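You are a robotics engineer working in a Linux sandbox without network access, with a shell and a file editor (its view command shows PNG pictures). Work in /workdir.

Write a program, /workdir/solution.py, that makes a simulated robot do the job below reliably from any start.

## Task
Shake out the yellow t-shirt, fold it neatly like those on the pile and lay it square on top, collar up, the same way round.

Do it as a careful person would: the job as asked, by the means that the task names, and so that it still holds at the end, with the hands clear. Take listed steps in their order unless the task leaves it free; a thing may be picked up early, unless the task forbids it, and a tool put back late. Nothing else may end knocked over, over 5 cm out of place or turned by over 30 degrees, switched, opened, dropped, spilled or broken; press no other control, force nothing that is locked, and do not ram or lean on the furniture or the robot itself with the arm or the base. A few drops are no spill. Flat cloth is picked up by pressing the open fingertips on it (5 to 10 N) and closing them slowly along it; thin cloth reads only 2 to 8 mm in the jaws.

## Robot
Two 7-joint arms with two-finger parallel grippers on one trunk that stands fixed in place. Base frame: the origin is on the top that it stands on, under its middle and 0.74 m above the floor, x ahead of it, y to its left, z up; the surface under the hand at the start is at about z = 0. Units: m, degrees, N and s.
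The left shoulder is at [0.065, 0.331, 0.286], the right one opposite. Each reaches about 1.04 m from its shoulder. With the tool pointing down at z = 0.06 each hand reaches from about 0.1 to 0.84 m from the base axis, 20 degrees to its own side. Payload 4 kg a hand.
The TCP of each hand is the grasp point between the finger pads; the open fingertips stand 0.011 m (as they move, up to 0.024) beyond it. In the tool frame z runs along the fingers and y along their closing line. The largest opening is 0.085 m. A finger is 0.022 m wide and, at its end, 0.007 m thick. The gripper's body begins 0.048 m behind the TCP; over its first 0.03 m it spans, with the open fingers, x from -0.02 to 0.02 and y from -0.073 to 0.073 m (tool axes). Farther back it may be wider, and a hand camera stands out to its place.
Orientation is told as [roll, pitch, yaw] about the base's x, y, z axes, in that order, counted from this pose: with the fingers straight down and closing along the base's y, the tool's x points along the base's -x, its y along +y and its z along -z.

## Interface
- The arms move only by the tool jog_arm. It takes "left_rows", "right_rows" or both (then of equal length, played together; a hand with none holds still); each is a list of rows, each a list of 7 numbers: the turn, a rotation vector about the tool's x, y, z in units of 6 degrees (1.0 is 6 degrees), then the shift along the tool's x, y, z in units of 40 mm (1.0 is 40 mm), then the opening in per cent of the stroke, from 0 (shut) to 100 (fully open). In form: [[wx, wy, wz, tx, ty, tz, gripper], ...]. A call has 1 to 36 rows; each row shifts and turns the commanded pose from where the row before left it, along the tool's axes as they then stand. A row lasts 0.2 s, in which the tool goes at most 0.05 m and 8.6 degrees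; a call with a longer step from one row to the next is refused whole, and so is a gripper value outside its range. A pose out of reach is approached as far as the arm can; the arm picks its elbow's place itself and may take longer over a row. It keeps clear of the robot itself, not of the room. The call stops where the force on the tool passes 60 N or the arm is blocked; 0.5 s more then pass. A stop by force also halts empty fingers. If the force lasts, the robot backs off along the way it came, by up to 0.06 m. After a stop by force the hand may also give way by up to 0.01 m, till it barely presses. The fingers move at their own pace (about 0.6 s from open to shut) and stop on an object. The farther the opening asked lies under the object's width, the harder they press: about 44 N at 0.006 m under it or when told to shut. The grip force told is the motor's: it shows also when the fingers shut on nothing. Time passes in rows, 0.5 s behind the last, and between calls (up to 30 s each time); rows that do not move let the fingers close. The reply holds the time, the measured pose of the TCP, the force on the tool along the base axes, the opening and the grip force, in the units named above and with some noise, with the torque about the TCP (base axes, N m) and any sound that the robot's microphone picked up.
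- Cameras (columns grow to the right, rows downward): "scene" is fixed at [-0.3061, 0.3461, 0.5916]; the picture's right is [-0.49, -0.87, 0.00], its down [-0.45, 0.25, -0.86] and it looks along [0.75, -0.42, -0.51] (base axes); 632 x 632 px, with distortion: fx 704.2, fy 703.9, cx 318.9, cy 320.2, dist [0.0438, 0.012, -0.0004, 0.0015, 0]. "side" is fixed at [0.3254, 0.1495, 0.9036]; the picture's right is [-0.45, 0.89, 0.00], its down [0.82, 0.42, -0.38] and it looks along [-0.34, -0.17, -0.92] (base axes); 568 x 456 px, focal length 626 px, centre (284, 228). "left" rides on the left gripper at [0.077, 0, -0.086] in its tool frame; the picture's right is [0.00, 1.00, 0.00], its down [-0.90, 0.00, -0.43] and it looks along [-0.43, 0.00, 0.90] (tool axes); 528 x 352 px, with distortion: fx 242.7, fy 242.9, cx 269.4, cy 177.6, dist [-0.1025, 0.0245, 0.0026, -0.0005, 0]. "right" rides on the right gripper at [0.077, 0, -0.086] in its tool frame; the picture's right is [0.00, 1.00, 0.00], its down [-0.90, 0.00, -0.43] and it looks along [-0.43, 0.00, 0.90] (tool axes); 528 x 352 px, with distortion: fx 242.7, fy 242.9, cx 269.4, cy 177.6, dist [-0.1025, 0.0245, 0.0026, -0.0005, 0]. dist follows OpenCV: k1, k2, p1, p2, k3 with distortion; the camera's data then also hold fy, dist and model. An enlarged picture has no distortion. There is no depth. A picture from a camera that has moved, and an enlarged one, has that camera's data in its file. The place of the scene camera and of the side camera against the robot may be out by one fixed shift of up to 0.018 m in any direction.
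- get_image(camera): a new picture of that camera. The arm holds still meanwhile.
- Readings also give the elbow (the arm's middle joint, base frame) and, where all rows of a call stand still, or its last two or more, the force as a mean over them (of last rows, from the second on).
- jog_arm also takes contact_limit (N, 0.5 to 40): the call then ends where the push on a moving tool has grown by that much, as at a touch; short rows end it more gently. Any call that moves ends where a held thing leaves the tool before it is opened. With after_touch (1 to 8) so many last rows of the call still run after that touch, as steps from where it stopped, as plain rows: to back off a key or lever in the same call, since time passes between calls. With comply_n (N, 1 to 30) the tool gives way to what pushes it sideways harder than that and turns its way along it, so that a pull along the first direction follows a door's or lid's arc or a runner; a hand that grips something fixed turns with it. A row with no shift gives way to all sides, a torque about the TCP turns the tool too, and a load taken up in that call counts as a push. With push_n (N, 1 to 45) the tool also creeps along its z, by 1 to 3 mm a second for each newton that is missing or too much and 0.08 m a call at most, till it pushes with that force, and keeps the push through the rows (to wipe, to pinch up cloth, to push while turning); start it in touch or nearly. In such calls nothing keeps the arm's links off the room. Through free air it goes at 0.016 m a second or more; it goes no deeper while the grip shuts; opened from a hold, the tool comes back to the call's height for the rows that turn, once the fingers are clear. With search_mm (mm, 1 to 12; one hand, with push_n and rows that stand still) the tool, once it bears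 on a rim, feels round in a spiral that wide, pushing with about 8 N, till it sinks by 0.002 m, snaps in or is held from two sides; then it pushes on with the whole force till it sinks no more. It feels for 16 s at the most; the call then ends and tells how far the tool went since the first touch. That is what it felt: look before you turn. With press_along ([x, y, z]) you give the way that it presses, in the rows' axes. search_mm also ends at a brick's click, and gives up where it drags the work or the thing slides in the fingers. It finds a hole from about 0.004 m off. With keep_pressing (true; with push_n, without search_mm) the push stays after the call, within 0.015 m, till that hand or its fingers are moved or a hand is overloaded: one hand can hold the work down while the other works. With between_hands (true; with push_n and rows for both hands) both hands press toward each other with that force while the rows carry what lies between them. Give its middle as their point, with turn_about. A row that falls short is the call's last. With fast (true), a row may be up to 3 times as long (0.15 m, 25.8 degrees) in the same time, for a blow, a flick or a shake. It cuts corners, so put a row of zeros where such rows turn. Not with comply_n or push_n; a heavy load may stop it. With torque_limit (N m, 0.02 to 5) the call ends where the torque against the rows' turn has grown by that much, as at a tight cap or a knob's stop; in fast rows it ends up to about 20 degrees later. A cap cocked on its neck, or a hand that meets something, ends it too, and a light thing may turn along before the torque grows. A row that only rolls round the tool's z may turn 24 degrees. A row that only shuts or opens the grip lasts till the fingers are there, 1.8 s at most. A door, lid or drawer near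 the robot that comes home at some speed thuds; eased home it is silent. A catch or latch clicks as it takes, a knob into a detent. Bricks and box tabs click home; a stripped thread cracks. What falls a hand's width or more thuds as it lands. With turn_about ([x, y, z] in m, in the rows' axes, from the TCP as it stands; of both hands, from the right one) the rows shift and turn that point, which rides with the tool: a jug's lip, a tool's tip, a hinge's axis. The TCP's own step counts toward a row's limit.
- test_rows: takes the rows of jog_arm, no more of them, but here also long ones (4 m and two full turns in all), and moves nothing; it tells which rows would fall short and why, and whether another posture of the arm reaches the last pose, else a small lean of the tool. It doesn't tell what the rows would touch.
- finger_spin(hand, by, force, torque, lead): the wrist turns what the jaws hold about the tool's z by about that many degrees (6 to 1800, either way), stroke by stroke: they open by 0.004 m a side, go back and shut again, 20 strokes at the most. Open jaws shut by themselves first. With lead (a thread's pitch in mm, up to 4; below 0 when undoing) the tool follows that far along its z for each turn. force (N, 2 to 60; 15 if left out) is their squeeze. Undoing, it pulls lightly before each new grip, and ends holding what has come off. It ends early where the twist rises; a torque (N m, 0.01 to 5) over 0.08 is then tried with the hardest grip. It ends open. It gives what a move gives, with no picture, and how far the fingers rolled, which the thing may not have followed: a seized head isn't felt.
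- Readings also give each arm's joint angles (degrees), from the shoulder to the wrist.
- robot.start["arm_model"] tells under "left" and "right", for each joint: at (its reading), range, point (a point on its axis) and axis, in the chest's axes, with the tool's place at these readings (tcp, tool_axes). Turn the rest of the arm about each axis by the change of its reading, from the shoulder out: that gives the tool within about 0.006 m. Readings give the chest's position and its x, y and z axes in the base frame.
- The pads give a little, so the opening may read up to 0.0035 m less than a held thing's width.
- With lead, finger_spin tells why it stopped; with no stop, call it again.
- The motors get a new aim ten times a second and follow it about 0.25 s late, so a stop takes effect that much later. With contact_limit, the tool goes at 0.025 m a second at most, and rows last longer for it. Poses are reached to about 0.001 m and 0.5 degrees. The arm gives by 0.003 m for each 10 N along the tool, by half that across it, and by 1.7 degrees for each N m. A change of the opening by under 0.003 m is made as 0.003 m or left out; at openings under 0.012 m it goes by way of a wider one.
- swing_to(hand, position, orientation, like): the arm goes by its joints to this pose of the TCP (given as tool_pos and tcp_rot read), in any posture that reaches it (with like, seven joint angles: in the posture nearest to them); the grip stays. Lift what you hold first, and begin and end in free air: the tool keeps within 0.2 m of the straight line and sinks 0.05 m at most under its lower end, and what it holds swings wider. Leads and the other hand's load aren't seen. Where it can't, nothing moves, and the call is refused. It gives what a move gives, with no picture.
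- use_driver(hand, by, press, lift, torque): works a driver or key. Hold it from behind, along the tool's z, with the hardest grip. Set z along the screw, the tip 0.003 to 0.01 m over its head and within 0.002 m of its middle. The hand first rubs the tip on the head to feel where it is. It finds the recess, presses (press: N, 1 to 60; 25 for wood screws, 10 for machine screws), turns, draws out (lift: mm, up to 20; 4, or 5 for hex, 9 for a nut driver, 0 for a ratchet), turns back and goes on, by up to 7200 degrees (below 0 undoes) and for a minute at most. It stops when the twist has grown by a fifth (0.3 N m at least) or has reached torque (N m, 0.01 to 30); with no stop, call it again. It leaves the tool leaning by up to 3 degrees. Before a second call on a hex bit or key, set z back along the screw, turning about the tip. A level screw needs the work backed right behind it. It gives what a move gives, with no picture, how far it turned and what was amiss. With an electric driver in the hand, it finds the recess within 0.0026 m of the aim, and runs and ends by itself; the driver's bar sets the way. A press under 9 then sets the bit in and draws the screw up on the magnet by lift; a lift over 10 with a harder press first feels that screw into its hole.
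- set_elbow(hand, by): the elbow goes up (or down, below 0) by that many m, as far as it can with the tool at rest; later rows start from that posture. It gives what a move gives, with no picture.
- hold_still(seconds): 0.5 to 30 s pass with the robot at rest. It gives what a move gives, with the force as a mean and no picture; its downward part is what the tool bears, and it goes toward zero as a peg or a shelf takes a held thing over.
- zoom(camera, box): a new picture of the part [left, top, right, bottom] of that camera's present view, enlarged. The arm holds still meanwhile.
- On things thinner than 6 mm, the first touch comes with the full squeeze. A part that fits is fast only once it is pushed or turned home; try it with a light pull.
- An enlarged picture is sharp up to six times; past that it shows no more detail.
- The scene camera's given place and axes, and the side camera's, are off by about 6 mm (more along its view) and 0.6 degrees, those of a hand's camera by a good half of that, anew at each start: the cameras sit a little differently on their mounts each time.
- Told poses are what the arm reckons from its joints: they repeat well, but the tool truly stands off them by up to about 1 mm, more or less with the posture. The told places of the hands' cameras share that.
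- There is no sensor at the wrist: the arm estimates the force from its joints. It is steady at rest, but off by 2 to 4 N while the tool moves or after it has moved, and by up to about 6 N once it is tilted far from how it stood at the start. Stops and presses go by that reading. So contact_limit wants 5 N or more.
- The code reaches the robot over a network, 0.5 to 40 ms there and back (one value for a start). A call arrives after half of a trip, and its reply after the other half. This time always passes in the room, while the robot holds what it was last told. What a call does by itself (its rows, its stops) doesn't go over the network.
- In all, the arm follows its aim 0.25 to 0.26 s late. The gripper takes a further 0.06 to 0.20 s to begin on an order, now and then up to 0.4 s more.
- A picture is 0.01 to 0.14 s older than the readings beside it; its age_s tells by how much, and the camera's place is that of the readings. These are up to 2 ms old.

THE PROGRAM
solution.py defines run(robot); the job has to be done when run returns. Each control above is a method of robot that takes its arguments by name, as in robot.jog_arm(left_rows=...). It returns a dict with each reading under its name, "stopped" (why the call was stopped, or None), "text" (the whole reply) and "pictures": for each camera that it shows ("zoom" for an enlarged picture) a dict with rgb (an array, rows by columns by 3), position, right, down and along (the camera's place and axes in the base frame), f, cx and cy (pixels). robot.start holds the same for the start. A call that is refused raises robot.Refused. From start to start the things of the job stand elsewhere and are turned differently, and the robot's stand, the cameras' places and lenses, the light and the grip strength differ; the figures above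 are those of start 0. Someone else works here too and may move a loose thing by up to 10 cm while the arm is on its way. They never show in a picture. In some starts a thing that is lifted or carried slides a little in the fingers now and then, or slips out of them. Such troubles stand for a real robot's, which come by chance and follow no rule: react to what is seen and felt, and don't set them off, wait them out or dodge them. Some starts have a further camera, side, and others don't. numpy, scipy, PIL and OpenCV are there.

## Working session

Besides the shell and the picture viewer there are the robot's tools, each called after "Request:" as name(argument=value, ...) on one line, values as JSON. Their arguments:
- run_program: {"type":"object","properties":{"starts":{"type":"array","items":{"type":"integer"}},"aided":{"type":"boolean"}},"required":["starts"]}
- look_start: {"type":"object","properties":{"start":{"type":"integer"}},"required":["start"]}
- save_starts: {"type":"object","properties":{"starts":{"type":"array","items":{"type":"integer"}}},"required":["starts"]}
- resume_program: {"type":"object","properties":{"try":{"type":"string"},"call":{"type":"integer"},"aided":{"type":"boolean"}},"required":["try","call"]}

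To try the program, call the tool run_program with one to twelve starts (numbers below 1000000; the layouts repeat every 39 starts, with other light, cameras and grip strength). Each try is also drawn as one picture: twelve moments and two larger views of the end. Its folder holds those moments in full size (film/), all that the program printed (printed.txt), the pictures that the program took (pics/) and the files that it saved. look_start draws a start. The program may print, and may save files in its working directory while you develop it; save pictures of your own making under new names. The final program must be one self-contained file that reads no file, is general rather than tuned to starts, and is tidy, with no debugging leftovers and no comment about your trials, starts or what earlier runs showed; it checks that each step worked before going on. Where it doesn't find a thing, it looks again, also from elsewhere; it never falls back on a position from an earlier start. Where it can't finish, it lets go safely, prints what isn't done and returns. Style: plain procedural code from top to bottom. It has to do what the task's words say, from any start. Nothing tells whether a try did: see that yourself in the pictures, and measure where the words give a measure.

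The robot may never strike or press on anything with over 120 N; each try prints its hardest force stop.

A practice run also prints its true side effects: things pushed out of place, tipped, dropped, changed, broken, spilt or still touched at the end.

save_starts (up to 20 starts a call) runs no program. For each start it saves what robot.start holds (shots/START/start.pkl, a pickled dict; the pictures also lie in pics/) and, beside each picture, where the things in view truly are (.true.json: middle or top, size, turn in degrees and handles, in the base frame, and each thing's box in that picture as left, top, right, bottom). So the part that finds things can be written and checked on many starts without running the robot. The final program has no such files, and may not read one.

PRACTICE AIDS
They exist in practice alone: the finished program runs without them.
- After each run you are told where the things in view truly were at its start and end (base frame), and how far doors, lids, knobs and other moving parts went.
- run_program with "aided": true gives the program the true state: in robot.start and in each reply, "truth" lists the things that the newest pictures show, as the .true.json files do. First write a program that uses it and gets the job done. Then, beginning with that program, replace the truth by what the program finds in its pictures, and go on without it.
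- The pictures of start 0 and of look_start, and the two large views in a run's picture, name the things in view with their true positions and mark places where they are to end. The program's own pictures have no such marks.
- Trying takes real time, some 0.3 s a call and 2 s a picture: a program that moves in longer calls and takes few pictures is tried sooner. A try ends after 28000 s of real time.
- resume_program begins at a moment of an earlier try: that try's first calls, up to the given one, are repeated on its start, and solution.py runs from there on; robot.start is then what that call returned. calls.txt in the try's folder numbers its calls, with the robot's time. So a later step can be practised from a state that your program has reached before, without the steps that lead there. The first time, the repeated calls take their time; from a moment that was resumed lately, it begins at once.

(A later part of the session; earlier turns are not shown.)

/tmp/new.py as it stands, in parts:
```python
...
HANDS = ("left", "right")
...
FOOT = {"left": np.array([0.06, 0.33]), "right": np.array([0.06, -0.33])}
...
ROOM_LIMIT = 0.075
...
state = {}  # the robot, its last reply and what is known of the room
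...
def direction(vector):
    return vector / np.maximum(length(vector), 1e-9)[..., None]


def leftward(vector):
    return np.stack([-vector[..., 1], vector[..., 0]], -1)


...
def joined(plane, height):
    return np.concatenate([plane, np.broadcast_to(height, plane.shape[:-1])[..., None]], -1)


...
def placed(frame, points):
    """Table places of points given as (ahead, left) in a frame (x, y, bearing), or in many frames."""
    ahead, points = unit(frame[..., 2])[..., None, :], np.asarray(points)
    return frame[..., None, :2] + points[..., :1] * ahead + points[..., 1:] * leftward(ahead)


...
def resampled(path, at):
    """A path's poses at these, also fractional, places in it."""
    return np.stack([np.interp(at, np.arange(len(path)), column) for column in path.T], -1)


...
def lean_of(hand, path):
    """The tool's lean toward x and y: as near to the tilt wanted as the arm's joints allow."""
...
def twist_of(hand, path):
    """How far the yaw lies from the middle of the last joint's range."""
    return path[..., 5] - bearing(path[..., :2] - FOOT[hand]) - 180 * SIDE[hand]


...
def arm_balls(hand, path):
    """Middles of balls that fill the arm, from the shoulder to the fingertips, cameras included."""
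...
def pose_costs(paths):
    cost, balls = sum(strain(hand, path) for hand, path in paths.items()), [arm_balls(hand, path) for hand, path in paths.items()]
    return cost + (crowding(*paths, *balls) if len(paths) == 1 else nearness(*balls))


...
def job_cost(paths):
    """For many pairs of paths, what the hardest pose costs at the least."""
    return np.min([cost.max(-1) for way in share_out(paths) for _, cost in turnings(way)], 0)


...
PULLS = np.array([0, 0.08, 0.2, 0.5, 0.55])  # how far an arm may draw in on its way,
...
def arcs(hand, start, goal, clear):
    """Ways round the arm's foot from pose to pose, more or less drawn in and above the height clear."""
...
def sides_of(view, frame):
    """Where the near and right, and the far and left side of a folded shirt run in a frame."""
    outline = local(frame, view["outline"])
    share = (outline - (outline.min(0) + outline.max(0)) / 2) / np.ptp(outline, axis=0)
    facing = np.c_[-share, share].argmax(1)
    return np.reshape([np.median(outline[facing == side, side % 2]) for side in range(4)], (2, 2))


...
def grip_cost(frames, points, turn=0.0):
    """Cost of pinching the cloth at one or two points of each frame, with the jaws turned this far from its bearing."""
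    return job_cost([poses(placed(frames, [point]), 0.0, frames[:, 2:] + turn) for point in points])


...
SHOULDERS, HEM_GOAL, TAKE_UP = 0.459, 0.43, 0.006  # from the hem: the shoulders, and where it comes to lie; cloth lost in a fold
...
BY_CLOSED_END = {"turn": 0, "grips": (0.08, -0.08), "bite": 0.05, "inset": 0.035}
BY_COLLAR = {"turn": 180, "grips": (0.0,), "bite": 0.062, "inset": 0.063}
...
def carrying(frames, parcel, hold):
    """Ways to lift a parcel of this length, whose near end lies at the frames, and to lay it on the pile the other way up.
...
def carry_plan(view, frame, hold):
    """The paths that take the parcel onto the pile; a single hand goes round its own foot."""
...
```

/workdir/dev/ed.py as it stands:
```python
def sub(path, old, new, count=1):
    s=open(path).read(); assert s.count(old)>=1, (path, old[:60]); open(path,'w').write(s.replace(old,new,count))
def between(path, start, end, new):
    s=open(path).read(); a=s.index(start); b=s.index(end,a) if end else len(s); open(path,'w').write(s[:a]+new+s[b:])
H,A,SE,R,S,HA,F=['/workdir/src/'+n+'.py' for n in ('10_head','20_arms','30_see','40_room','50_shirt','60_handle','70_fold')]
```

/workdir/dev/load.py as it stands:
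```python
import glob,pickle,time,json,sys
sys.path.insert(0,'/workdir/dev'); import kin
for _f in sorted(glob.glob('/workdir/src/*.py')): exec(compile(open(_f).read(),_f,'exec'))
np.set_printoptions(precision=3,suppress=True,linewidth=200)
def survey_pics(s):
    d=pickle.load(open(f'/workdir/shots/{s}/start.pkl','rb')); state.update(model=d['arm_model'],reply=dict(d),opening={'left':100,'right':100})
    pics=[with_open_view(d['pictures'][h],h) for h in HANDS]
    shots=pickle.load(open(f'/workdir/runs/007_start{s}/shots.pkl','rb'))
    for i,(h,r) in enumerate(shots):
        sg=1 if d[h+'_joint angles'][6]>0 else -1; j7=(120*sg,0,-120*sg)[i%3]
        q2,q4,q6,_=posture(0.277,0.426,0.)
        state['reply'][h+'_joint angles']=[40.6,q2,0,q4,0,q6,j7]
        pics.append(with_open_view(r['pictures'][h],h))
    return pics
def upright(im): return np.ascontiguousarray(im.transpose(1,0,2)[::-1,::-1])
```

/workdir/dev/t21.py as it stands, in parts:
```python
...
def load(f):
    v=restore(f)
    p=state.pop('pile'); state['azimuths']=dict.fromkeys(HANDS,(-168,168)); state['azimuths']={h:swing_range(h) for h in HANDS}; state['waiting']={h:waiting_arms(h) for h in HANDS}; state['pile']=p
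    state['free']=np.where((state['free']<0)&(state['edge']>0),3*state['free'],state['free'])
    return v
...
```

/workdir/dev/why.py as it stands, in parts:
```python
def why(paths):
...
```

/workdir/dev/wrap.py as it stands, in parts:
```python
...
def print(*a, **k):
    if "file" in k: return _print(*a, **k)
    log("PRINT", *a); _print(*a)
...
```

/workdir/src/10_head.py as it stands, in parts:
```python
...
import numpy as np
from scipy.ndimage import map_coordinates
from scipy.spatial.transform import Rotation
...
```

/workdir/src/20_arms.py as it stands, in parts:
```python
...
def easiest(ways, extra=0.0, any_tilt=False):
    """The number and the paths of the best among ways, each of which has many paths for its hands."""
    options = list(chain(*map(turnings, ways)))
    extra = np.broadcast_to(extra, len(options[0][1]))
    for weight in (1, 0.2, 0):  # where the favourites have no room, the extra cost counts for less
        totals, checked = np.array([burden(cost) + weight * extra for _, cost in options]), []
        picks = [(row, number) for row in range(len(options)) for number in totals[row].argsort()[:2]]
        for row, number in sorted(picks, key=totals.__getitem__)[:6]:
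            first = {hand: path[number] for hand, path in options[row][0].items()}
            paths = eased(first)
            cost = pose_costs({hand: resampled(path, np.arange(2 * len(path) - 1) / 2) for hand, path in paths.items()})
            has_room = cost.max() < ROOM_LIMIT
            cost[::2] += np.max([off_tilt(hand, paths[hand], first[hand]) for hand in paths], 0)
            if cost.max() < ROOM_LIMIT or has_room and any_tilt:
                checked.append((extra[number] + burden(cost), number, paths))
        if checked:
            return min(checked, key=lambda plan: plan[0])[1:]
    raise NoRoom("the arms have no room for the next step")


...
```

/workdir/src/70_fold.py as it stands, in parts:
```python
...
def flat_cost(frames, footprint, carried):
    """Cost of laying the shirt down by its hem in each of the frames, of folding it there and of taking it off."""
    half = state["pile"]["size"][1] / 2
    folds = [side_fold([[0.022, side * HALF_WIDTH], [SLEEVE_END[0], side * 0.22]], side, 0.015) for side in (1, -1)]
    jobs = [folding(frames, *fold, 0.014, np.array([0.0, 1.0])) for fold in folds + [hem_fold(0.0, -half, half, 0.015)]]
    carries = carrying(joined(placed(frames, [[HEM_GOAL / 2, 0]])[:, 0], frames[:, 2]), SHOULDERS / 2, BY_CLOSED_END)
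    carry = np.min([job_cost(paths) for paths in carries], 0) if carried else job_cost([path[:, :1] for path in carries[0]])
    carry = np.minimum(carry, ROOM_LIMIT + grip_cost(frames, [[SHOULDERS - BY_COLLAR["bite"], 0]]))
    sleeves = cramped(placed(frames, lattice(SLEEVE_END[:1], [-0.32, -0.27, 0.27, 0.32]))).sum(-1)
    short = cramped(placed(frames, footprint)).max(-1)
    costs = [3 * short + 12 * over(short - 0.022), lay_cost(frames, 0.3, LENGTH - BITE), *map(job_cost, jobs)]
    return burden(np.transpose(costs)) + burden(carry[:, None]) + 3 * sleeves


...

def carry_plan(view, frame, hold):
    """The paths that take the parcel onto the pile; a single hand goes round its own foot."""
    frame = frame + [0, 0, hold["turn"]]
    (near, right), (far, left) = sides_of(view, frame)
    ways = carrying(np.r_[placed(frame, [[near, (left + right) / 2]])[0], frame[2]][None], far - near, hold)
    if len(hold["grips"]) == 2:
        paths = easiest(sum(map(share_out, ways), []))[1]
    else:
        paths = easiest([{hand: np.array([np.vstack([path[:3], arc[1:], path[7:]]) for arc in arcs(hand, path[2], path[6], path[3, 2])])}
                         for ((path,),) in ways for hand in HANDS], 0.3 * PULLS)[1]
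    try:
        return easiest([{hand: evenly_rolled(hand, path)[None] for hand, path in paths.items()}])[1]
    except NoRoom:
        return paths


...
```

View /workdir/v/a.png

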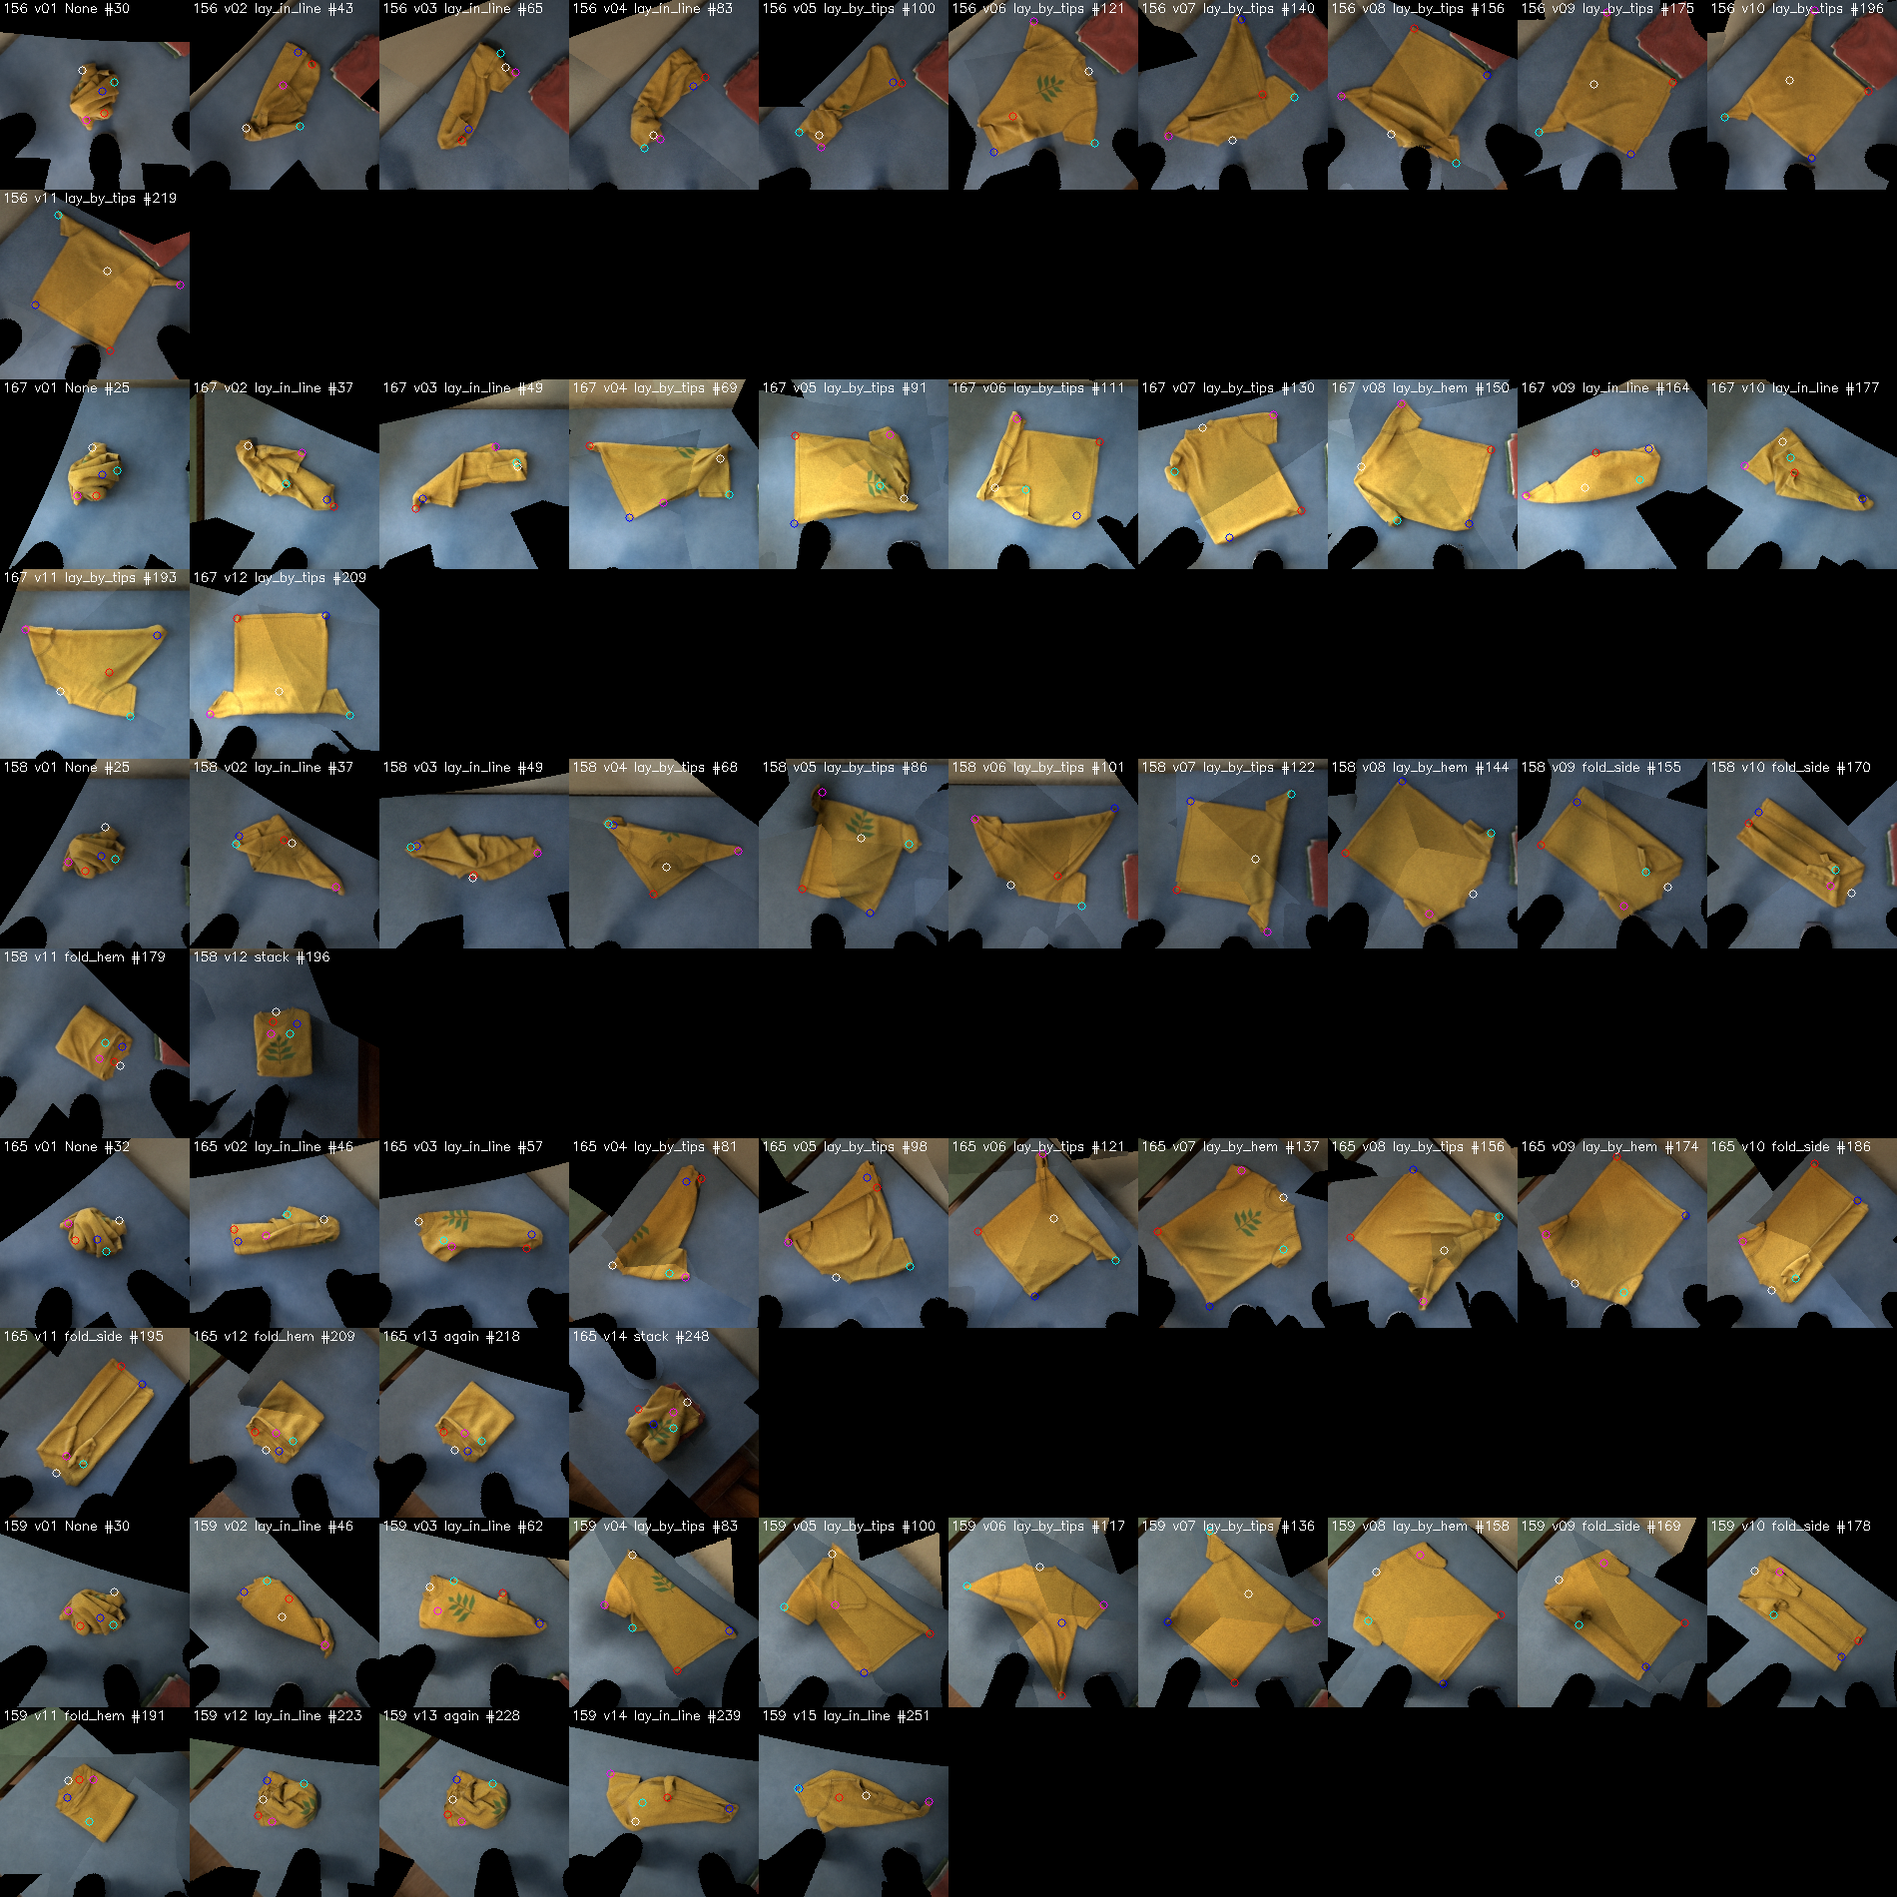

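```bash
cd /workdir; cat dev/t21.py dev/wrap_why.py; python3 dev/t21.py runs/032_start156/view{08,09,10,11}.pkl 2>&1 | cut -c1-260
```

```text
# replay the decision at saved views: python3 dev/t21.py view.pkl ...
exec(open('/workdir/dev/load.py').read()); exec(open('/workdir/dev/why.py').read())
import os; src=open('/workdir/dev/wrap.py').read(); exec(src[src.index('def restore'):src.index('_run = run')])
class Go(Exception): pass
def pinch(paths,*a,**k): raise Go(paths)
_e=easiest
def easiest(*a,**k):
    global ROOM_LIMIT
    try: return _e(*a,**k)
    except NoRoom:
        ROOM_LIMIT,keep=9,ROOM_LIMIT; n,p=_e(*a); ROOM_LIMIT=keep
        print('    WHY',pose_costs(p).round(2),why({h:resampled(q,np.arange(2*len(q)-1)/2) for h,q in p.items()}),[q[0,:2] for q in p.values()]); raise
def load(f):
    v=restore(f)
    p=state.pop('pile'); state['azimuths']=dict.fromkeys(HANDS,(-168,168)); state['azimuths']={h:swing_range(h) for h in HANDS}; state['waiting']={h:waiting_arms(h) for h in HANDS}; state['pile']=p
    state['free']=np.where((state['free']<0)&(state['edge']>0),3*state['free'],state['free'])
    return v
if __name__=='__main__':
  for f in sys.argv[1:]:
    v=load(f); print(f[5:],state['holds'][-3:],'far %.2f'%length(np.subtract(*far_ends(v))),'area %.3f'%v['area'],state['azimuths'] if f==sys.argv[1] else '')
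    for lay,a in choices(v):
        t=time.time()
        try: lay(v,*a)
        except NoRoom: print('   ',lay.__name__,'no room')
        except Go as g: print('   ',lay.__name__,'OK',pose_costs(g.args[0]).max().round(3),'%.0f s'%(time.time()-t)); break
exec(open('/workdir/dev/why.py').read())
_easiest2 = easiest
def easiest(*a, **k):
    global ROOM_LIMIT
    try: return _easiest2(*a, **k)
    except NoRoom:
        ROOM_LIMIT, keep = 9, ROOM_LIMIT
        n, p = _easiest(*a); ROOM_LIMIT = keep
        log("WHY", traceback.extract_stack()[-2].name, why({h: resampled(q, np.arange(2 * len(q) - 1) / 2) for h, q in p.items()}), "leans", [lean_of(h, q[0]).round() for h, q in p.items()], "want", [q[0, 3:6].round() for h, q in p.items()])
        raise
_travel = travel
def travel(goals, clear):
    try: _travel(goals, clear)
    except NoRoom:
        c, p = route({h: where(h) for h in HANDS}, goals, clear)
        log("WALLWAY", [f.name for f in traceback.extract_stack()[-5:-1]], "%.2f" % c, why(p), [(where(h)[[0, 1, 2]], goals[h][:3], wall_gap(arm_balls(h, p[h])).min().round(3)) for h in HANDS]); raise
032_start156/view08.pkl ['tips', 'tips', 'tips'] far 0.57 area 0.143 {'left': (np.int64(-174), np.int64(6)), 'right': (np.int64(-60), np.int64(150))}
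    WHY [0.3  0.   0.   0.01 0.01 0.01 0.01 0.   0.01 0.02 0.02] l@[0.46 0.01] r.pile[0]=0.29 r@[ 0.31 -0.24] [array([0.461, 0.012]), array([ 0.308, -0.243])]
    lay_by_hem no room
    lay_by_tips OK 0.027 7 s
032_start156/view09.pkl ['tips', 'tips', 'tips'] far 0.56 area 0.132 
    WHY [0.16 0.   0.   0.   0.05 0.01 0.   0.   0.01 0.06 0.01] l@[ 0.08 -0.1 ] r.wall[8]=0.04 r.pile[0]=0.15 r@[ 0.33 -0.23] [array([ 0.084, -0.098]), array([ 0.325, -0.234])]
    lay_by_hem no room
    lay_by_tips OK 0.016 6 s
032_start156/view10.pkl ['tips', 'tips', 'tips'] far 0.56 area 0.131 
    WHY [0.08 0.   0.   0.   0.01 0.01 0.   0.   0.07 0.01 0.01] l.post[16]=0.07 l@[ 0.1  -0.04] r.pile[19]=0.06 r@[ 0.33 -0.22] [array([ 0.1 , -0.04]), array([ 0.327, -0.223])]
    lay_by_hem no room
    lay_by_tips OK 0.036 6 s
032_start156/view11.pkl ['tips', 'tips', 'tips'] far 0.57 area 0.135 
    WHY [0.16 0.01 0.   0.   0.05 0.01 0.   0.   0.01 0.05 0.01] l@[0.22 0.17] r.wall[8]=0.04 r.post[0]=0.16 r.pile[18]=0.05 r@[ 0.06 -0.09] [array([0.216, 0.173]), array([ 0.064, -0.088])]
    lay_by_hem no room
    lay_by_tips OK 0.036 6 s
```

```bash
cd /workdir; cat dev/why.py; cat > dev/t23.py <<'E'
# replay the carry plan: python3 dev/t23.py view.pkl x y turn
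import sys; sys.argv, args = sys.argv[:1], sys.argv[1:]
exec(open('/workdir/dev/t21.py').read().split("if __name__")[0])
easiest=_e
v=load(args[0]); frame=np.array(args[1:4],float)
for hold in (BY_CLOSED_END,BY_COLLAR):
    try: paths=carry_plan(v,frame,hold)
    except NoRoom: print('no room'); continue
    for h,p in paths.items():
        print(h); print(np.c_[p[:,:3],lean_of(h,p),p[:,5],arm_balls(h,p)[:,6]][-10:].round(2))
    print(pose_costs({h:resampled(p,np.arange(8*len(p)-7)/8) for h,p in paths.items()})[-60:].round(2)); break
E
python3 dev/t23.py runs/032_start159/view11.pkl 0.214 0.038 56.6
```

```text
def why(paths):
    out=[]
    for hand,path in paths.items():
        balls,twist=arm_balls(hand,path),np.abs(twist_of(hand,path)); sh,el,wr,tip=(balls[...,n,:] for n in (0,3,6,-1))
        bend=np.degrees(np.arccos(np.clip(np.sum(direction(wr-el)*direction(tip-wr),-1),-1,1)))
        room=np.concatenate([read_map("wall",balls[...,2:7,:2]),read_map("edge",balls[...,7:,:2])],-1)-(BALL_RADII+WANDER)[2:]
        feet=tuple((joined(FOOT[a],0.0),joined(FOOT[a],0.33),0.05 if a==hand else 0.07) for a in HANDS)
        gaps=np.array([gap_to_line(balls[...,4:,:],s,e)-r-BALL_RADII[4:] for s,e,r in POST+feet]).min(-1)
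        pile=state['pile']
        parts={'lim':8*limits(length(wr-sh),bend),'twist':0.004*over(twist-150),'wall':tight(room.min(-1)),'post':tight(gaps[:4].min(0)),'feet':tight(gaps[4:].min(0)),'lean':0.0005*length(lean_of(hand,path))*(path[...,2]<0.01),
               'pile':5*over(0.055-beyond_box(pile["frame"],pile["size"],(path[..., :2] - 0.0007 * lean_of(hand,path))[..., None, :] + np.where(path[..., 2, None, None] < 0.01, 0.043, 0.025) * unit(path[..., 5:6] + [90, -90])).min(-1))*(path[...,2]<pile["height"])}
        out+=['%s.%s[%d]=%.2f'%(hand[0],k,v.argmax(),v.max()) for k,v in parts.items() if v.max()>0.015]
        out+=['%s@%s'%(hand[0],path[0,:2].round(2))]
    if len(paths)==2:
        c=clash(paths['left'],paths['right'])
        if c.max()>0.015: out.append('clash[%d]=%.2f'%(c.argmax(),c.max()))
    return ' '.join(out)
no room
left
[[ -0.12   0.09   0.39   8.96 -27.81  45.    -0.17   0.25   0.68]
 [ -0.16   0.04   0.36   9.66 -28.52  45.    -0.22   0.2    0.65]
 [ -0.21  -0.01   0.33   6.13 -24.98  45.    -0.24   0.13   0.63]
 [ -0.25  -0.07   0.3    9.66 -28.52  45.    -0.3    0.09   0.59]
 [ -0.24  -0.07   0.23  25.93 -44.78  45.    -0.37   0.15   0.44]
 [ -0.17  -0.14   0.22 -25.69  -5.89  45.    -0.03  -0.11   0.52]
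 [ -0.14  -0.18   0.19 -16.5   -5.19  45.    -0.04  -0.15   0.51]
 [ -0.11  -0.21   0.15 -10.84  -8.01  45.    -0.05  -0.16   0.47]
 [ -0.09  -0.22   0.09 -11.55  -7.31  45.    -0.03  -0.18   0.42]
 [ -0.09  -0.23   0.08 -10.84  -8.01  45.    -0.02  -0.18   0.41]]
[0.01 0.01 0.01 0.01 0.   0.   0.   0.   0.   0.   0.   0.   0.   0.   0.   0.   0.   0.   0.   0.   0.   0.   0.   0.01 0.26 0.35 0.16 0.01 0.01 0.01 0.01 0.01 0.01 0.01 0.01 0.01 0.01 0.01 0.01
 0.01 0.01 0.01 0.01 0.01 0.01 0.01 0.01 0.01 0.01 0.01 0.01 0.01 0.01 0.01 0.01 0.01 0.01 0.01 0.01 0.01]
```

```bash
cd /workdir; python3 - <<'E'
exec(open('/workdir/dev/ed.py').read())
sub(A,'''            cost = pose_costs({hand: resampled(path, np.arange(2 * len(path) - 1) / 2) for hand, path in paths.items()})
''','''            cost = pose_costs({hand: resampled(path, np.arange(6 * len(path) - 5) / 6) for hand, path in paths.items()})
            cost = maximum_filter1d(cost, 3)[::3]
''')
sub(H,'import map_coordinates','import map_coordinates, maximum_filter1d')
E
python3 dev/t23.py runs/032_start159/view11.pkl 0.214 0.038 56.6;  python3 dev/t23.py runs/032_start165/view12.pkl 0.501 -0.124 140.4
```

```text
no room
no room
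no room
no room
```

```bash
cd /workdir; cat > dev/t24.py <<'E'
# per-hand costs of the one-handed carry
import sys; sys.argv, args = sys.argv[:1], sys.argv[1:]
exec(open('/workdir/dev/t21.py').read().split("if __name__")[0])
easiest=_e; ROOM_LIMIT=9
v=load(args[0]); frame=np.array(args[1:4],float)+[0,0,180]; print(state['azimuths'])
(near, right), (far, left) = sides_of(v, frame)
ways = carrying(np.r_[placed(frame, [[near, (left + right) / 2]])[0], frame[2]][None], far - near, BY_COLLAR)
for hand in HANDS:
    n,paths = easiest([{hand: np.array([np.vstack([path[:3], arc[1:], path[7:]]) for arc in arcs(hand, path[2], path[6], path[3, 2])])} for ((path,),) in ways], 0.3 * PULLS)
    p=paths[hand]; fine={hand:resampled(p,np.arange(4*len(p)-3)/4)}
    print(hand,n,why(fine)); print(pose_costs(fine)[::2].round(2)); print(np.c_[p[:,:3],lean_of(hand,p),twist_of(hand,p)][[0,2,-7,-6,-5,-3,-1]].round(2))
E
python3 dev/t24.py runs/032_start159/view11.pkl 0.214 0.038 56.6;  python3 dev/t24.py runs/032_start165/view12.pkl 0.501 -0.124 140.4
```

```text
{'left': (np.int64(-174), np.int64(84)), 'right': (np.int64(24), np.int64(174))}
left 4 l.twist[15]=0.04 l.post[95]=0.33 l@[0.43 0.37]
[0.01 0.   0.   0.01 0.04 0.04 0.04 0.04 0.04 0.04 0.04 0.04 0.04 0.04 0.04 0.01 0.   0.   0.   0.   0.   0.   0.   0.   0.   0.   0.   0.   0.   0.   0.   0.   0.   0.   0.   0.   0.   0.   0.01
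 0.01 0.01 0.01 0.   0.   0.   0.   0.01 0.01 0.01 0.01 0.01 0.01 0.01 0.01 0.01 0.01 0.01]
[[  0.43   0.37   0.    -5.5   -8.35 140.93]
 [  0.36   0.26   0.18   0.     0.   159.78]
 [ -0.25  -0.07   0.3   16.97 -21.21  -7.27]
 [ -0.24  -0.07   0.23  27.58 -43.13  -8.4 ]
 [ -0.17  -0.14   0.22 -25.46  -5.66 -18.95]
 [ -0.11  -0.21   0.15 -11.31  -8.49 -27.5 ]
 [ -0.09  -0.23   0.08 -10.61  -7.78 -30.43]]
right 3 r@[0.43 0.37]
[0.01 0.   0.   0.   0.   0.   0.   0.   0.   0.   0.   0.   0.01 0.01 0.01 0.01 0.01 0.01 0.01 0.01 0.01 0.01 0.01 0.01 0.01 0.01 0.01 0.01 0.01 0.01 0.01 0.01 0.01 0.01 0.01 0.01 0.01 0.01 0.01
 0.01 0.   0.   0.   0.   0.   0.   0.   0.   0.   0.   0.   0.   0.   0.   0.   0.   0.  ]
[[ 0.43  0.37  0.   -2.75 15.02 84.67]
 [ 0.36  0.26  0.18  0.    0.   83.63]
 [-0.25 -0.07  0.3   5.66  5.66 85.41]
 [-0.24 -0.07  0.23  3.54  4.95 85.3 ]
 [-0.17 -0.14  0.22  2.12  2.12 83.75]
 [-0.11 -0.21  0.15  2.83 -2.83 81.12]
 [-0.09 -0.23  0.08  6.23 -4.27 79.45]]
{'left': (np.int64(-138), np.int64(18)), 'right': (np.int64(-174), np.int64(174))}
left 1 l.post[86]=0.21 l@[0.2  0.13]
[0.01 0.   0.   0.   0.   0.   0.   0.   0.   0.   0.   0.   0.   0.   0.   0.   0.   0.   0.   0.   0.   0.   0.   0.01 0.01 0.01 0.01 0.01 0.01 0.01 0.01 0.01 0.01 0.01 0.01 0.01 0.01 0.01 0.01
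 0.01 0.01 0.01 0.01 0.21 0.01 0.01 0.01 0.01 0.01 0.01 0.01 0.01 0.01 0.01 0.01 0.01 0.01]
[[  0.2    0.13   0.    11.1    8.74 -74.  ]
 [  0.29   0.05   0.18   0.     0.   -79.39]
 [ -0.28  -0.32   0.3    8.7  -23.5  -17.12]
 [ -0.28  -0.33   0.22   7.67 -17.46 -17.86]
 [ -0.21  -0.4    0.21  -2.02 -17.63 -24.62]
 [ -0.15  -0.46   0.14  -4.23 -19.48 -30.12]
 [ -0.12  -0.48   0.08   0.82 -21.29 -32.21]]
right 2 r.twist[93]=0.29 r@[0.2  0.13]
[0.01 0.   0.   0.   0.   0.   0.   0.   0.   0.   0.   0.   0.   0.   0.   0.   0.   0.01 0.01 0.01 0.01 0.01 0.01 0.01 0.01 0.01 0.01 0.01 0.01 0.01 0.   0.   0.   0.   0.   0.   0.   0.   0.
 0.   0.   0.   0.   0.   0.   0.   0.   0.28 0.25 0.23 0.21 0.19 0.18 0.17 0.16 0.15 0.14]
[[   0.2     0.13    0.      7.71   -6.37  -22.75]
 [   0.29    0.05    0.18    0.      0.     -7.72]
 [  -0.28   -0.32    0.3     0.     -5.66 -133.61]
 [  -0.28   -0.33    0.22   -2.12   -6.36 -134.78]
 [  -0.21   -0.4     0.21   -0.71    4.95  211.14]
 [  -0.15   -0.46    0.14    0.      0.    193.69]
 [  -0.12   -0.48    0.08    0.      0.    185.48]]
```

```bash
cd /workdir; python3 -c "
import pickle;d=pickle.load(open('shots/0/start.pkl','rb'));print(d['arm_model']['right']['range'],d['arm_model']['left']['range'])"; grep -n "165\|168\|bearing(out\|bearing(wrist\|FOOT\[hand\])" src/*.py | cut -c1-190; grep -n "bearing\|165" dev/mock.py | cut -c1-200; cat dev/t16.py dev/t20.py
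```

```text
[[-175.0, 175.0], [-126.0, 126.0], [-175.0, 175.0], [2.0, 145.0], [-175.0, 175.0], [-117.0, 117.0], [-175.0, 175.0]] [[-175.0, 175.0], [-126.0, 126.0], [-175.0, 175.0], [2.0, 145.0], [-175.0, 175.0], [-117.0, 117.0], [-175.0, 175.0]]
src/20_arms.py:51:    return path[..., 5] - bearing(path[..., :2] - FOOT[hand]) - 180 * SIDE[hand]
src/20_arms.py:124:    cost += 0.004 * over(np.abs(bearing(wrist - shoulder) - (most + least) / 2) - (most - least) / 2)
src/20_arms.py:332:    angles = [-SIDE[hand] * bearing(out), shoulder, 0, elbow, 0, wrist, -SIDE[hand] * twist_of(hand, pose)]
src/20_arms.py:349:        azimuth, reach, twist = (np.interp(turned, [0, 1], part) for part in (bearing(out), length(out), twist_of(hand, ends)))
src/20_arms.py:377:    azimuth, reach, height = lattice(np.arange(-165, 166, 15), [0.2, 0.3, 0.42], [0.25, 0.33, 0.42]).T
src/30_see.py:78:        views = lattice(np.arange(-165, 166, 7.5), np.arange(0.2, 0.7, 0.06), [height], np.arange(-140, 141, 35))
src/40_room.py:35:    azimuths, (reach, twist) = np.arange(-168, 169, 6), lattice([0.25, 0.32], [-90, 0, 90]).T
src/40_room.py:45:    waits = polar_poses(hand, np.arange(-165, 166, 15), 0.3, 0.33, 0.0)
src/40_room.py:71:    state["azimuths"] = dict.fromkeys(HANDS, (-168, 168))
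72:        import inspect; names=[f.function for f in inspect.stack()]; P=np.array([g['where'](h)[:2] for h in hands]); fr=np.r_[P.mean(0),g['bearing'](-np.array(onward))]; R.z=0.004
# best flat places on true layouts with the cost of every step
exec(open('/workdir/dev/t3.py').read().split("if __name__")[0]); exec(open('/workdir/dev/why.py').read())
LAY.update({22:(0.297,-0.42,0),9:(-0.16,-0.5,-45),23:(0.97,0.047,90),30:(0.82,0.047,90)})
state['holds']=[]; state['dead ends']=[]; state['dice']=np.random.default_rng(0); np.set_printoptions(precision=3)
def worst(ways):
    global ROOM_LIMIT
    try: p=easiest(ways)[1]; ok='ok '
    except NoRoom:
        ROOM_LIMIT,k=9,ROOM_LIMIT; p=easiest(ways)[1]; ROOM_LIMIT=k; ok='NO '
    c=pose_costs({h:resampled(q,np.arange(2*len(q)-1)/2) for h,q in p.items()}); ok+="%.3f@%.1f "%(c.max(),c.argmax()/2)
    return ok+' '.join(w for w in why(p).split() if '=' in w)
def steps(f):
    grips=[(placed(f,[[BITE,sd]])[0],f[2]) for sd in (0.15,-0.15)]
    print('     lay',worst([{h:p[:,3:] for h,p in laying(f[None],*grips[::o],o,0.3,LENGTH-BITE,EDGE_SLOPE).items()} for o in (1,-1)]))
    for fold,lay in [(side_fold([[0.022, sd * HALF_WIDTH], [0.35,0.22*sd]], sd,BITE,t),0.014) for sd in (1,-1) for t in (0,90)]+[(hem_fold(0,-0.1,0.1),0.022)]:
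        print('     fold',worst(share_out(folding(f[None],*fold,lay))))
    print('     carry',worst(sum(map(share_out,carrying(np.r_[placed(f,[[0.215,0]])[0],f[2]][None],0.24,BY_CLOSED_END)),[])))
if __name__=='__main__':
  for s in map(int,sys.argv[1:]):
    true_room(LAY[s]); state['pile']['size']=np.array([0.232,0.208]); t=time.time(); frames,cost=flat_places(); print(s,'%.0f s'%(time.time()-t))
    way=frames[:,2]%360//30; best=sorted([np.flatnonzero(way==w)[cost[way==w].argmin()] for w in set(way)],key=lambda n:cost[n])[:2]
    for n in best:
        f=frames[n]; print('  frame',f,'%.2f'%cost[n],'cramped %.3f'%cramped(placed(f,BODY)).max()); steps(f)
import sys,glob
args=sys.argv[1:]; sys.argv=sys.argv[:1]
exec(open('/workdir/dev/views.py').read().split('if __name__')[0])
for r in args:
    for f in sorted(glob.glob(r+'/view*.pkl')):
        d=load_view(f)
        if d['height']<0.04: continue
        state.update(d['room']); fr=d['pile']['frame']; places=grid([*d['middle'],0],0.45,CELL); colours,w,o,mask=shirt_patch(d['pictures'],places,d['height'],7)
        view=dict(outline=places[o[:,1],o[:,0]],places=places,colours=colours,depth=depth_inside(mask,CELL)); sides=sides_of(view,fr); O=local(fr,view['outline'])
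        C=np.array(list(product(*sides.T))); m=chest_print(view)
        print(f[5:],'corners',(1000*length(C[:,None]-O).min(1)).round(),'off',(1000*(sides-[[-0.5],[0.5]]*d['pile']['size'])).round().ravel(),'out %.0f'%(1000*np.max([sides[0]-O.min(0),O.max(0)-sides[1]])),'worth %.2f'%w[mask].min(),m is not None and local(fr,m).round(3))
```

```bash
cd /workdir; python3 - <<'E'
exec(open('/workdir/dev/ed.py').read())
sub(F,'''        paths = easiest([{hand: np.array([np.vstack([path[:3], arc[1:], path[7:]]) for arc in arcs(hand, path[2], path[6], path[3, 2])])}
                         for ((path,),) in ways for hand in HANDS], 0.3 * PULLS)[1]
''','''        paths = easiest([{hand: round_the_foot(hand, path, swerve)} for ((path,),) in ways for hand in HANDS for swerve in (0, -18, 18)],
                        0.3 * PULLS)[1]
''')
sub(F,'''def carry_plan(view, frame, hold):
    """The paths that take the parcel onto the pile; a single hand goes round its own foot."""
''','''def round_the_foot(hand, path, swerve):
    """Ways for one hand to follow a carrying path on an arc, with the wrist this many degrees aside at the pile."""
    lay = np.array(path[6:])
    lay[:, 3:5] += swerve * leftward(direction(lay[:, :2] - FOOT[hand]))
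    return np.array([np.vstack([path[:3], arc[1:], lay[1:]]) for arc in arcs(hand, path[2], lay[0], path[3, 2])])


def carry_plan(view, frame, hold):
    """The paths that take the parcel onto the pile."""
''')
sub(F,'''    carry = np.minimum(carry, ROOM_LIMIT + grip_cost(frames, [[SHOULDERS - BY_COLLAR["bite"], 0]]))
''','''    carries = carrying(joined(placed(frames, [[SHOULDERS, 0]])[:, 0], frames[:, 2] + 180), SHOULDERS / 2, BY_COLLAR)
    carry = np.minimum(carry, ROOM_LIMIT + np.min([job_cost([path[:, [0, 6, 8, -1]]]) for (path,) in carries], 0)) if carried else carry
''')
E
python3 dev/t23.py runs/032_start165/view12.pkl 0.501 -0.124 140.4;  python3 dev/t16.py 3 9 27 2>&1 | cut -c1-150
```

```text
no room
no room
3 32 s
  frame [   0.393    0.336 -117.92 ] 3.18 cramped 0.000
     lay ok 0.012@1.0 
     fold ok 0.012@0.0 
     fold ok 0.011@0.0 
     fold ok 0.015@0.0 
     fold ok 0.025@0.0 
     fold ok 0.015@8.0 
     carry NO 0.389@5.5 l.twist[12]=0.06 r.feet[6]=0.19 clash[0]=0.10
  frame [   0.471    0.304 -132.228] 3.23 cramped 0.000
     lay ok 0.010@1.5 
     fold ok 0.010@0.0 
     fold ok 0.011@0.0 
     fold ok 0.016@0.0 
     fold ok 0.012@0.0 
     fold ok 0.014@0.0 
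     carry NO 0.392@5.5 l.twist[0]=0.12 r.feet[6]=0.19 clash[0]=0.14
9 31 s
  frame [  0.459  -0.252 128.063] 2.86 cramped 0.000
     lay ok 0.010@7.0 
     fold ok 0.010@0.0 
     fold ok 0.014@0.0 
     fold ok 0.010@0.0 
     fold ok 0.008@0.0 
     fold ok 0.018@0.0 
     carry NO 0.548@6.5 l.lim[6]=0.02 l.feet[5]=0.25 r.twist[3]=0.28 r.feet[4]=0.35 clash[5]=0.17
  frame [  0.424  -0.285 119.139] 2.99 cramped 0.000
     lay ok 0.008@7.0 
     fold ok 0.018@0.0 
     fold ok 0.025@0.0 
     fold ok 0.012@0.0 
     fold ok 0.010@0.0 
     fold ok 0.018@0.0 
     carry NO 0.674@4.0 l.post[4]=0.31 l.feet[4]=0.40 r.twist[12]=0.25 r.feet[5]=0.15 clash[4]=0.27
27 32 s
  frame [   0.521    0.114 -142.545] 2.99 cramped 0.000
     lay NO 0.214@0.5 r.wall[1]=0.12
     fold ok 0.013@0.0 
     fold ok 0.012@0.0 
     fold ok 0.010@0.0 
     fold ok 0.023@0.0 
     fold ok 0.016@0.0 
     carry NO 0.246@5.5 l.lim[4]=0.08 l.feet[3]=0.03 r.twist[6]=0.02
  frame [ 0.438 -0.222 99.409] 3.06 cramped 0.000
     lay ok 0.012@1.0 
     fold ok 0.005@0.0 
     fold ok 0.005@0.0 
     fold ok 0.012@0.0 
     fold ok 0.012@0.0 
     fold ok 0.014@0.0 
     carry NO 0.309@4.5 l.post[4]=0.25 r.twist[6]=0.02
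```

```bash
cd /workdir; cat > dev/t24.py <<'E'
# per-hand costs of the one-handed carry
import sys; sys.argv, args = sys.argv[:1], sys.argv[1:]
exec(open('/workdir/dev/t21.py').read().split("if __name__")[0])
easiest=_e; ROOM_LIMIT=9
v=load(args[0]); frame=np.array(args[1:4],float)+[0,0,180]; print(state['azimuths'])
(near, right), (far, left) = sides_of(v, frame)
ways = carrying(np.r_[placed(frame, [[near, (left + right) / 2]])[0], frame[2]][None], far - near, BY_COLLAR)
for hand,swerve in product(args[4].split(','),eval(args[5])):
    n,paths = easiest([{hand: round_the_foot(hand,path,swerve)} for ((path,),) in ways], 0.3 * PULLS)
    p=paths[hand]; fine={hand:resampled(p,np.arange(4*len(p)-3)/4)}
    print(hand,swerve,n,why(fine)); print(np.c_[p[:,:3],lean_of(hand,p),twist_of(hand,p)][[0,-9,-8,-7,-6,-5,-1]].round(2))
E
python3 dev/t24.py runs/032_start165/view12.pkl 0.501 -0.124 140.4 left "(-18,-30)"
```

```text
{'left': (np.int64(-138), np.int64(18)), 'right': (np.int64(-174), np.int64(174))}
left -18 2 l.post[79]=0.02 l@[0.2  0.13]
[[  0.2    0.13   0.    11.1    8.74 -74.  ]
 [ -0.16  -0.25   0.3  -10.76   5.49 -23.34]
 [ -0.22  -0.29   0.3  -18.71   0.11 -20.23]
 [ -0.28  -0.32   0.3  -27.96  -4.93 -17.12]
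 [ -0.28  -0.33   0.22 -21.51  -2.5  -17.86]
 [ -0.21  -0.4    0.21 -19.75 -11.04 -24.62]
 [ -0.12  -0.48   0.08   1.06 -21.35 -32.21]]
left -30 2 l@[0.2  0.13]
[[  0.2    0.13   0.    11.1    8.74 -74.  ]
 [ -0.16  -0.25   0.3  -17.12  -1.18 -23.34]
 [ -0.22  -0.29   0.3  -21.97   0.62 -20.23]
 [ -0.28  -0.32   0.3  -32.91  -2.15 -17.12]
 [ -0.28  -0.33   0.22 -30.77   1.56 -17.86]
 [ -0.21  -0.4    0.21 -22.1  -10.65 -24.62]
 [ -0.12  -0.48   0.08   5.08 -22.62 -32.21]]
```

```bash
cd /workdir; python3 - <<'E'
exec(open('/workdir/dev/ed.py').read())
sub(F,'''for swerve in (0, -18, 18)],
                        0.3 * PULLS)[1]''','''for swerve in (0, -24, 24)],
                        0.3 * PULLS, any_tilt=True)[1]''')
E
python3 dev/t23.py runs/032_start165/view12.pkl 0.501 -0.124 140.4;  python3 dev/t23.py runs/032_start159/view11.pkl 0.214 0.038 56.6; python3 dev/t23.py runs/032_start183/view10.pkl 0.168 -0.011 -2.359
```

```text
no room
no room
no room
left
[[-0.12  0.09  0.39 28.46 -8.22 45.   -0.28  0.14  0.68]
 [-0.16  0.04  0.36 32.08 -8.41 45.   -0.34  0.09  0.64]
 [-0.21 -0.01  0.33 32.78 -7.92 45.   -0.39  0.03  0.61]
 [-0.25 -0.07  0.3  30.57 -7.74 45.   -0.42 -0.03  0.59]
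 [-0.24 -0.07  0.23 35.91 -2.46 45.   -0.44 -0.06  0.5 ]
 [-0.17 -0.14  0.22 47.18 -4.78 45.   -0.42 -0.12  0.45]
 [-0.14 -0.18  0.19 50.17 -2.06 45.   -0.39 -0.17  0.4 ]
 [-0.11 -0.21  0.15 45.47  4.05 45.   -0.35 -0.23  0.38]
 [-0.09 -0.22  0.09 43.07  6.46 45.   -0.32 -0.26  0.33]
 [-0.09 -0.23  0.08 41.52  8.01 45.   -0.31 -0.27  0.33]]
[0. 0. 0. 0. 0. 0. 0. 0. 0. 0. 0. 0. 0. 0. 0. 0. 0. 0. 0. 0. 0. 0. 0. 0. 0. 0. 0. 0. 0. 0. 0. 0. 0. 0. 0. 0. 0. 0. 0. 0. 0. 0. 0. 0. 0. 0. 0. 0. 0. 0. 0. 0. 0. 0. 0. 0. 0. 0. 0. 0.]
no room
left
[[ -0.12   0.11   0.31  16.26 -17.36 166.15  -0.21   0.21   0.61]
 [ -0.15   0.1    0.31  17.27 -18.03 170.76  -0.25   0.21   0.61]
 [ -0.19   0.11   0.31  18.5  -18.67 175.38  -0.29   0.21   0.6 ]
 [ -0.22   0.12   0.31  19.94 -19.24 180.    -0.34   0.23   0.6 ]
 [ -0.22   0.11   0.23  19.94 -18.92 180.    -0.34   0.21   0.53]
 [ -0.22   0.01   0.22  19.94 -15.97 180.    -0.34   0.1    0.52]
 [ -0.22  -0.04   0.19  19.94 -14.65 180.    -0.34   0.04   0.49]
 [ -0.22  -0.08   0.15  19.94 -13.76 180.    -0.34   0.     0.45]
 [ -0.22  -0.1    0.09  19.94 -13.27 180.    -0.34  -0.02   0.4 ]
 [ -0.22  -0.11   0.08  19.94 -13.03 180.    -0.34  -0.04   0.39]]
[0. 0. 0. 0. 0. 0. 0. 0. 0. 0. 0. 0. 0. 0. 0. 0. 0. 0. 0. 0. 0. 0. 0. 0. 0. 0. 0. 0. 0. 0. 0. 0. 0. 0. 0. 0. 0. 0. 0. 0. 0. 0. 0. 0. 0. 0. 0. 0. 0. 0. 0. 0. 0. 0. 0. 0. 0. 0. 0. 0.]
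```

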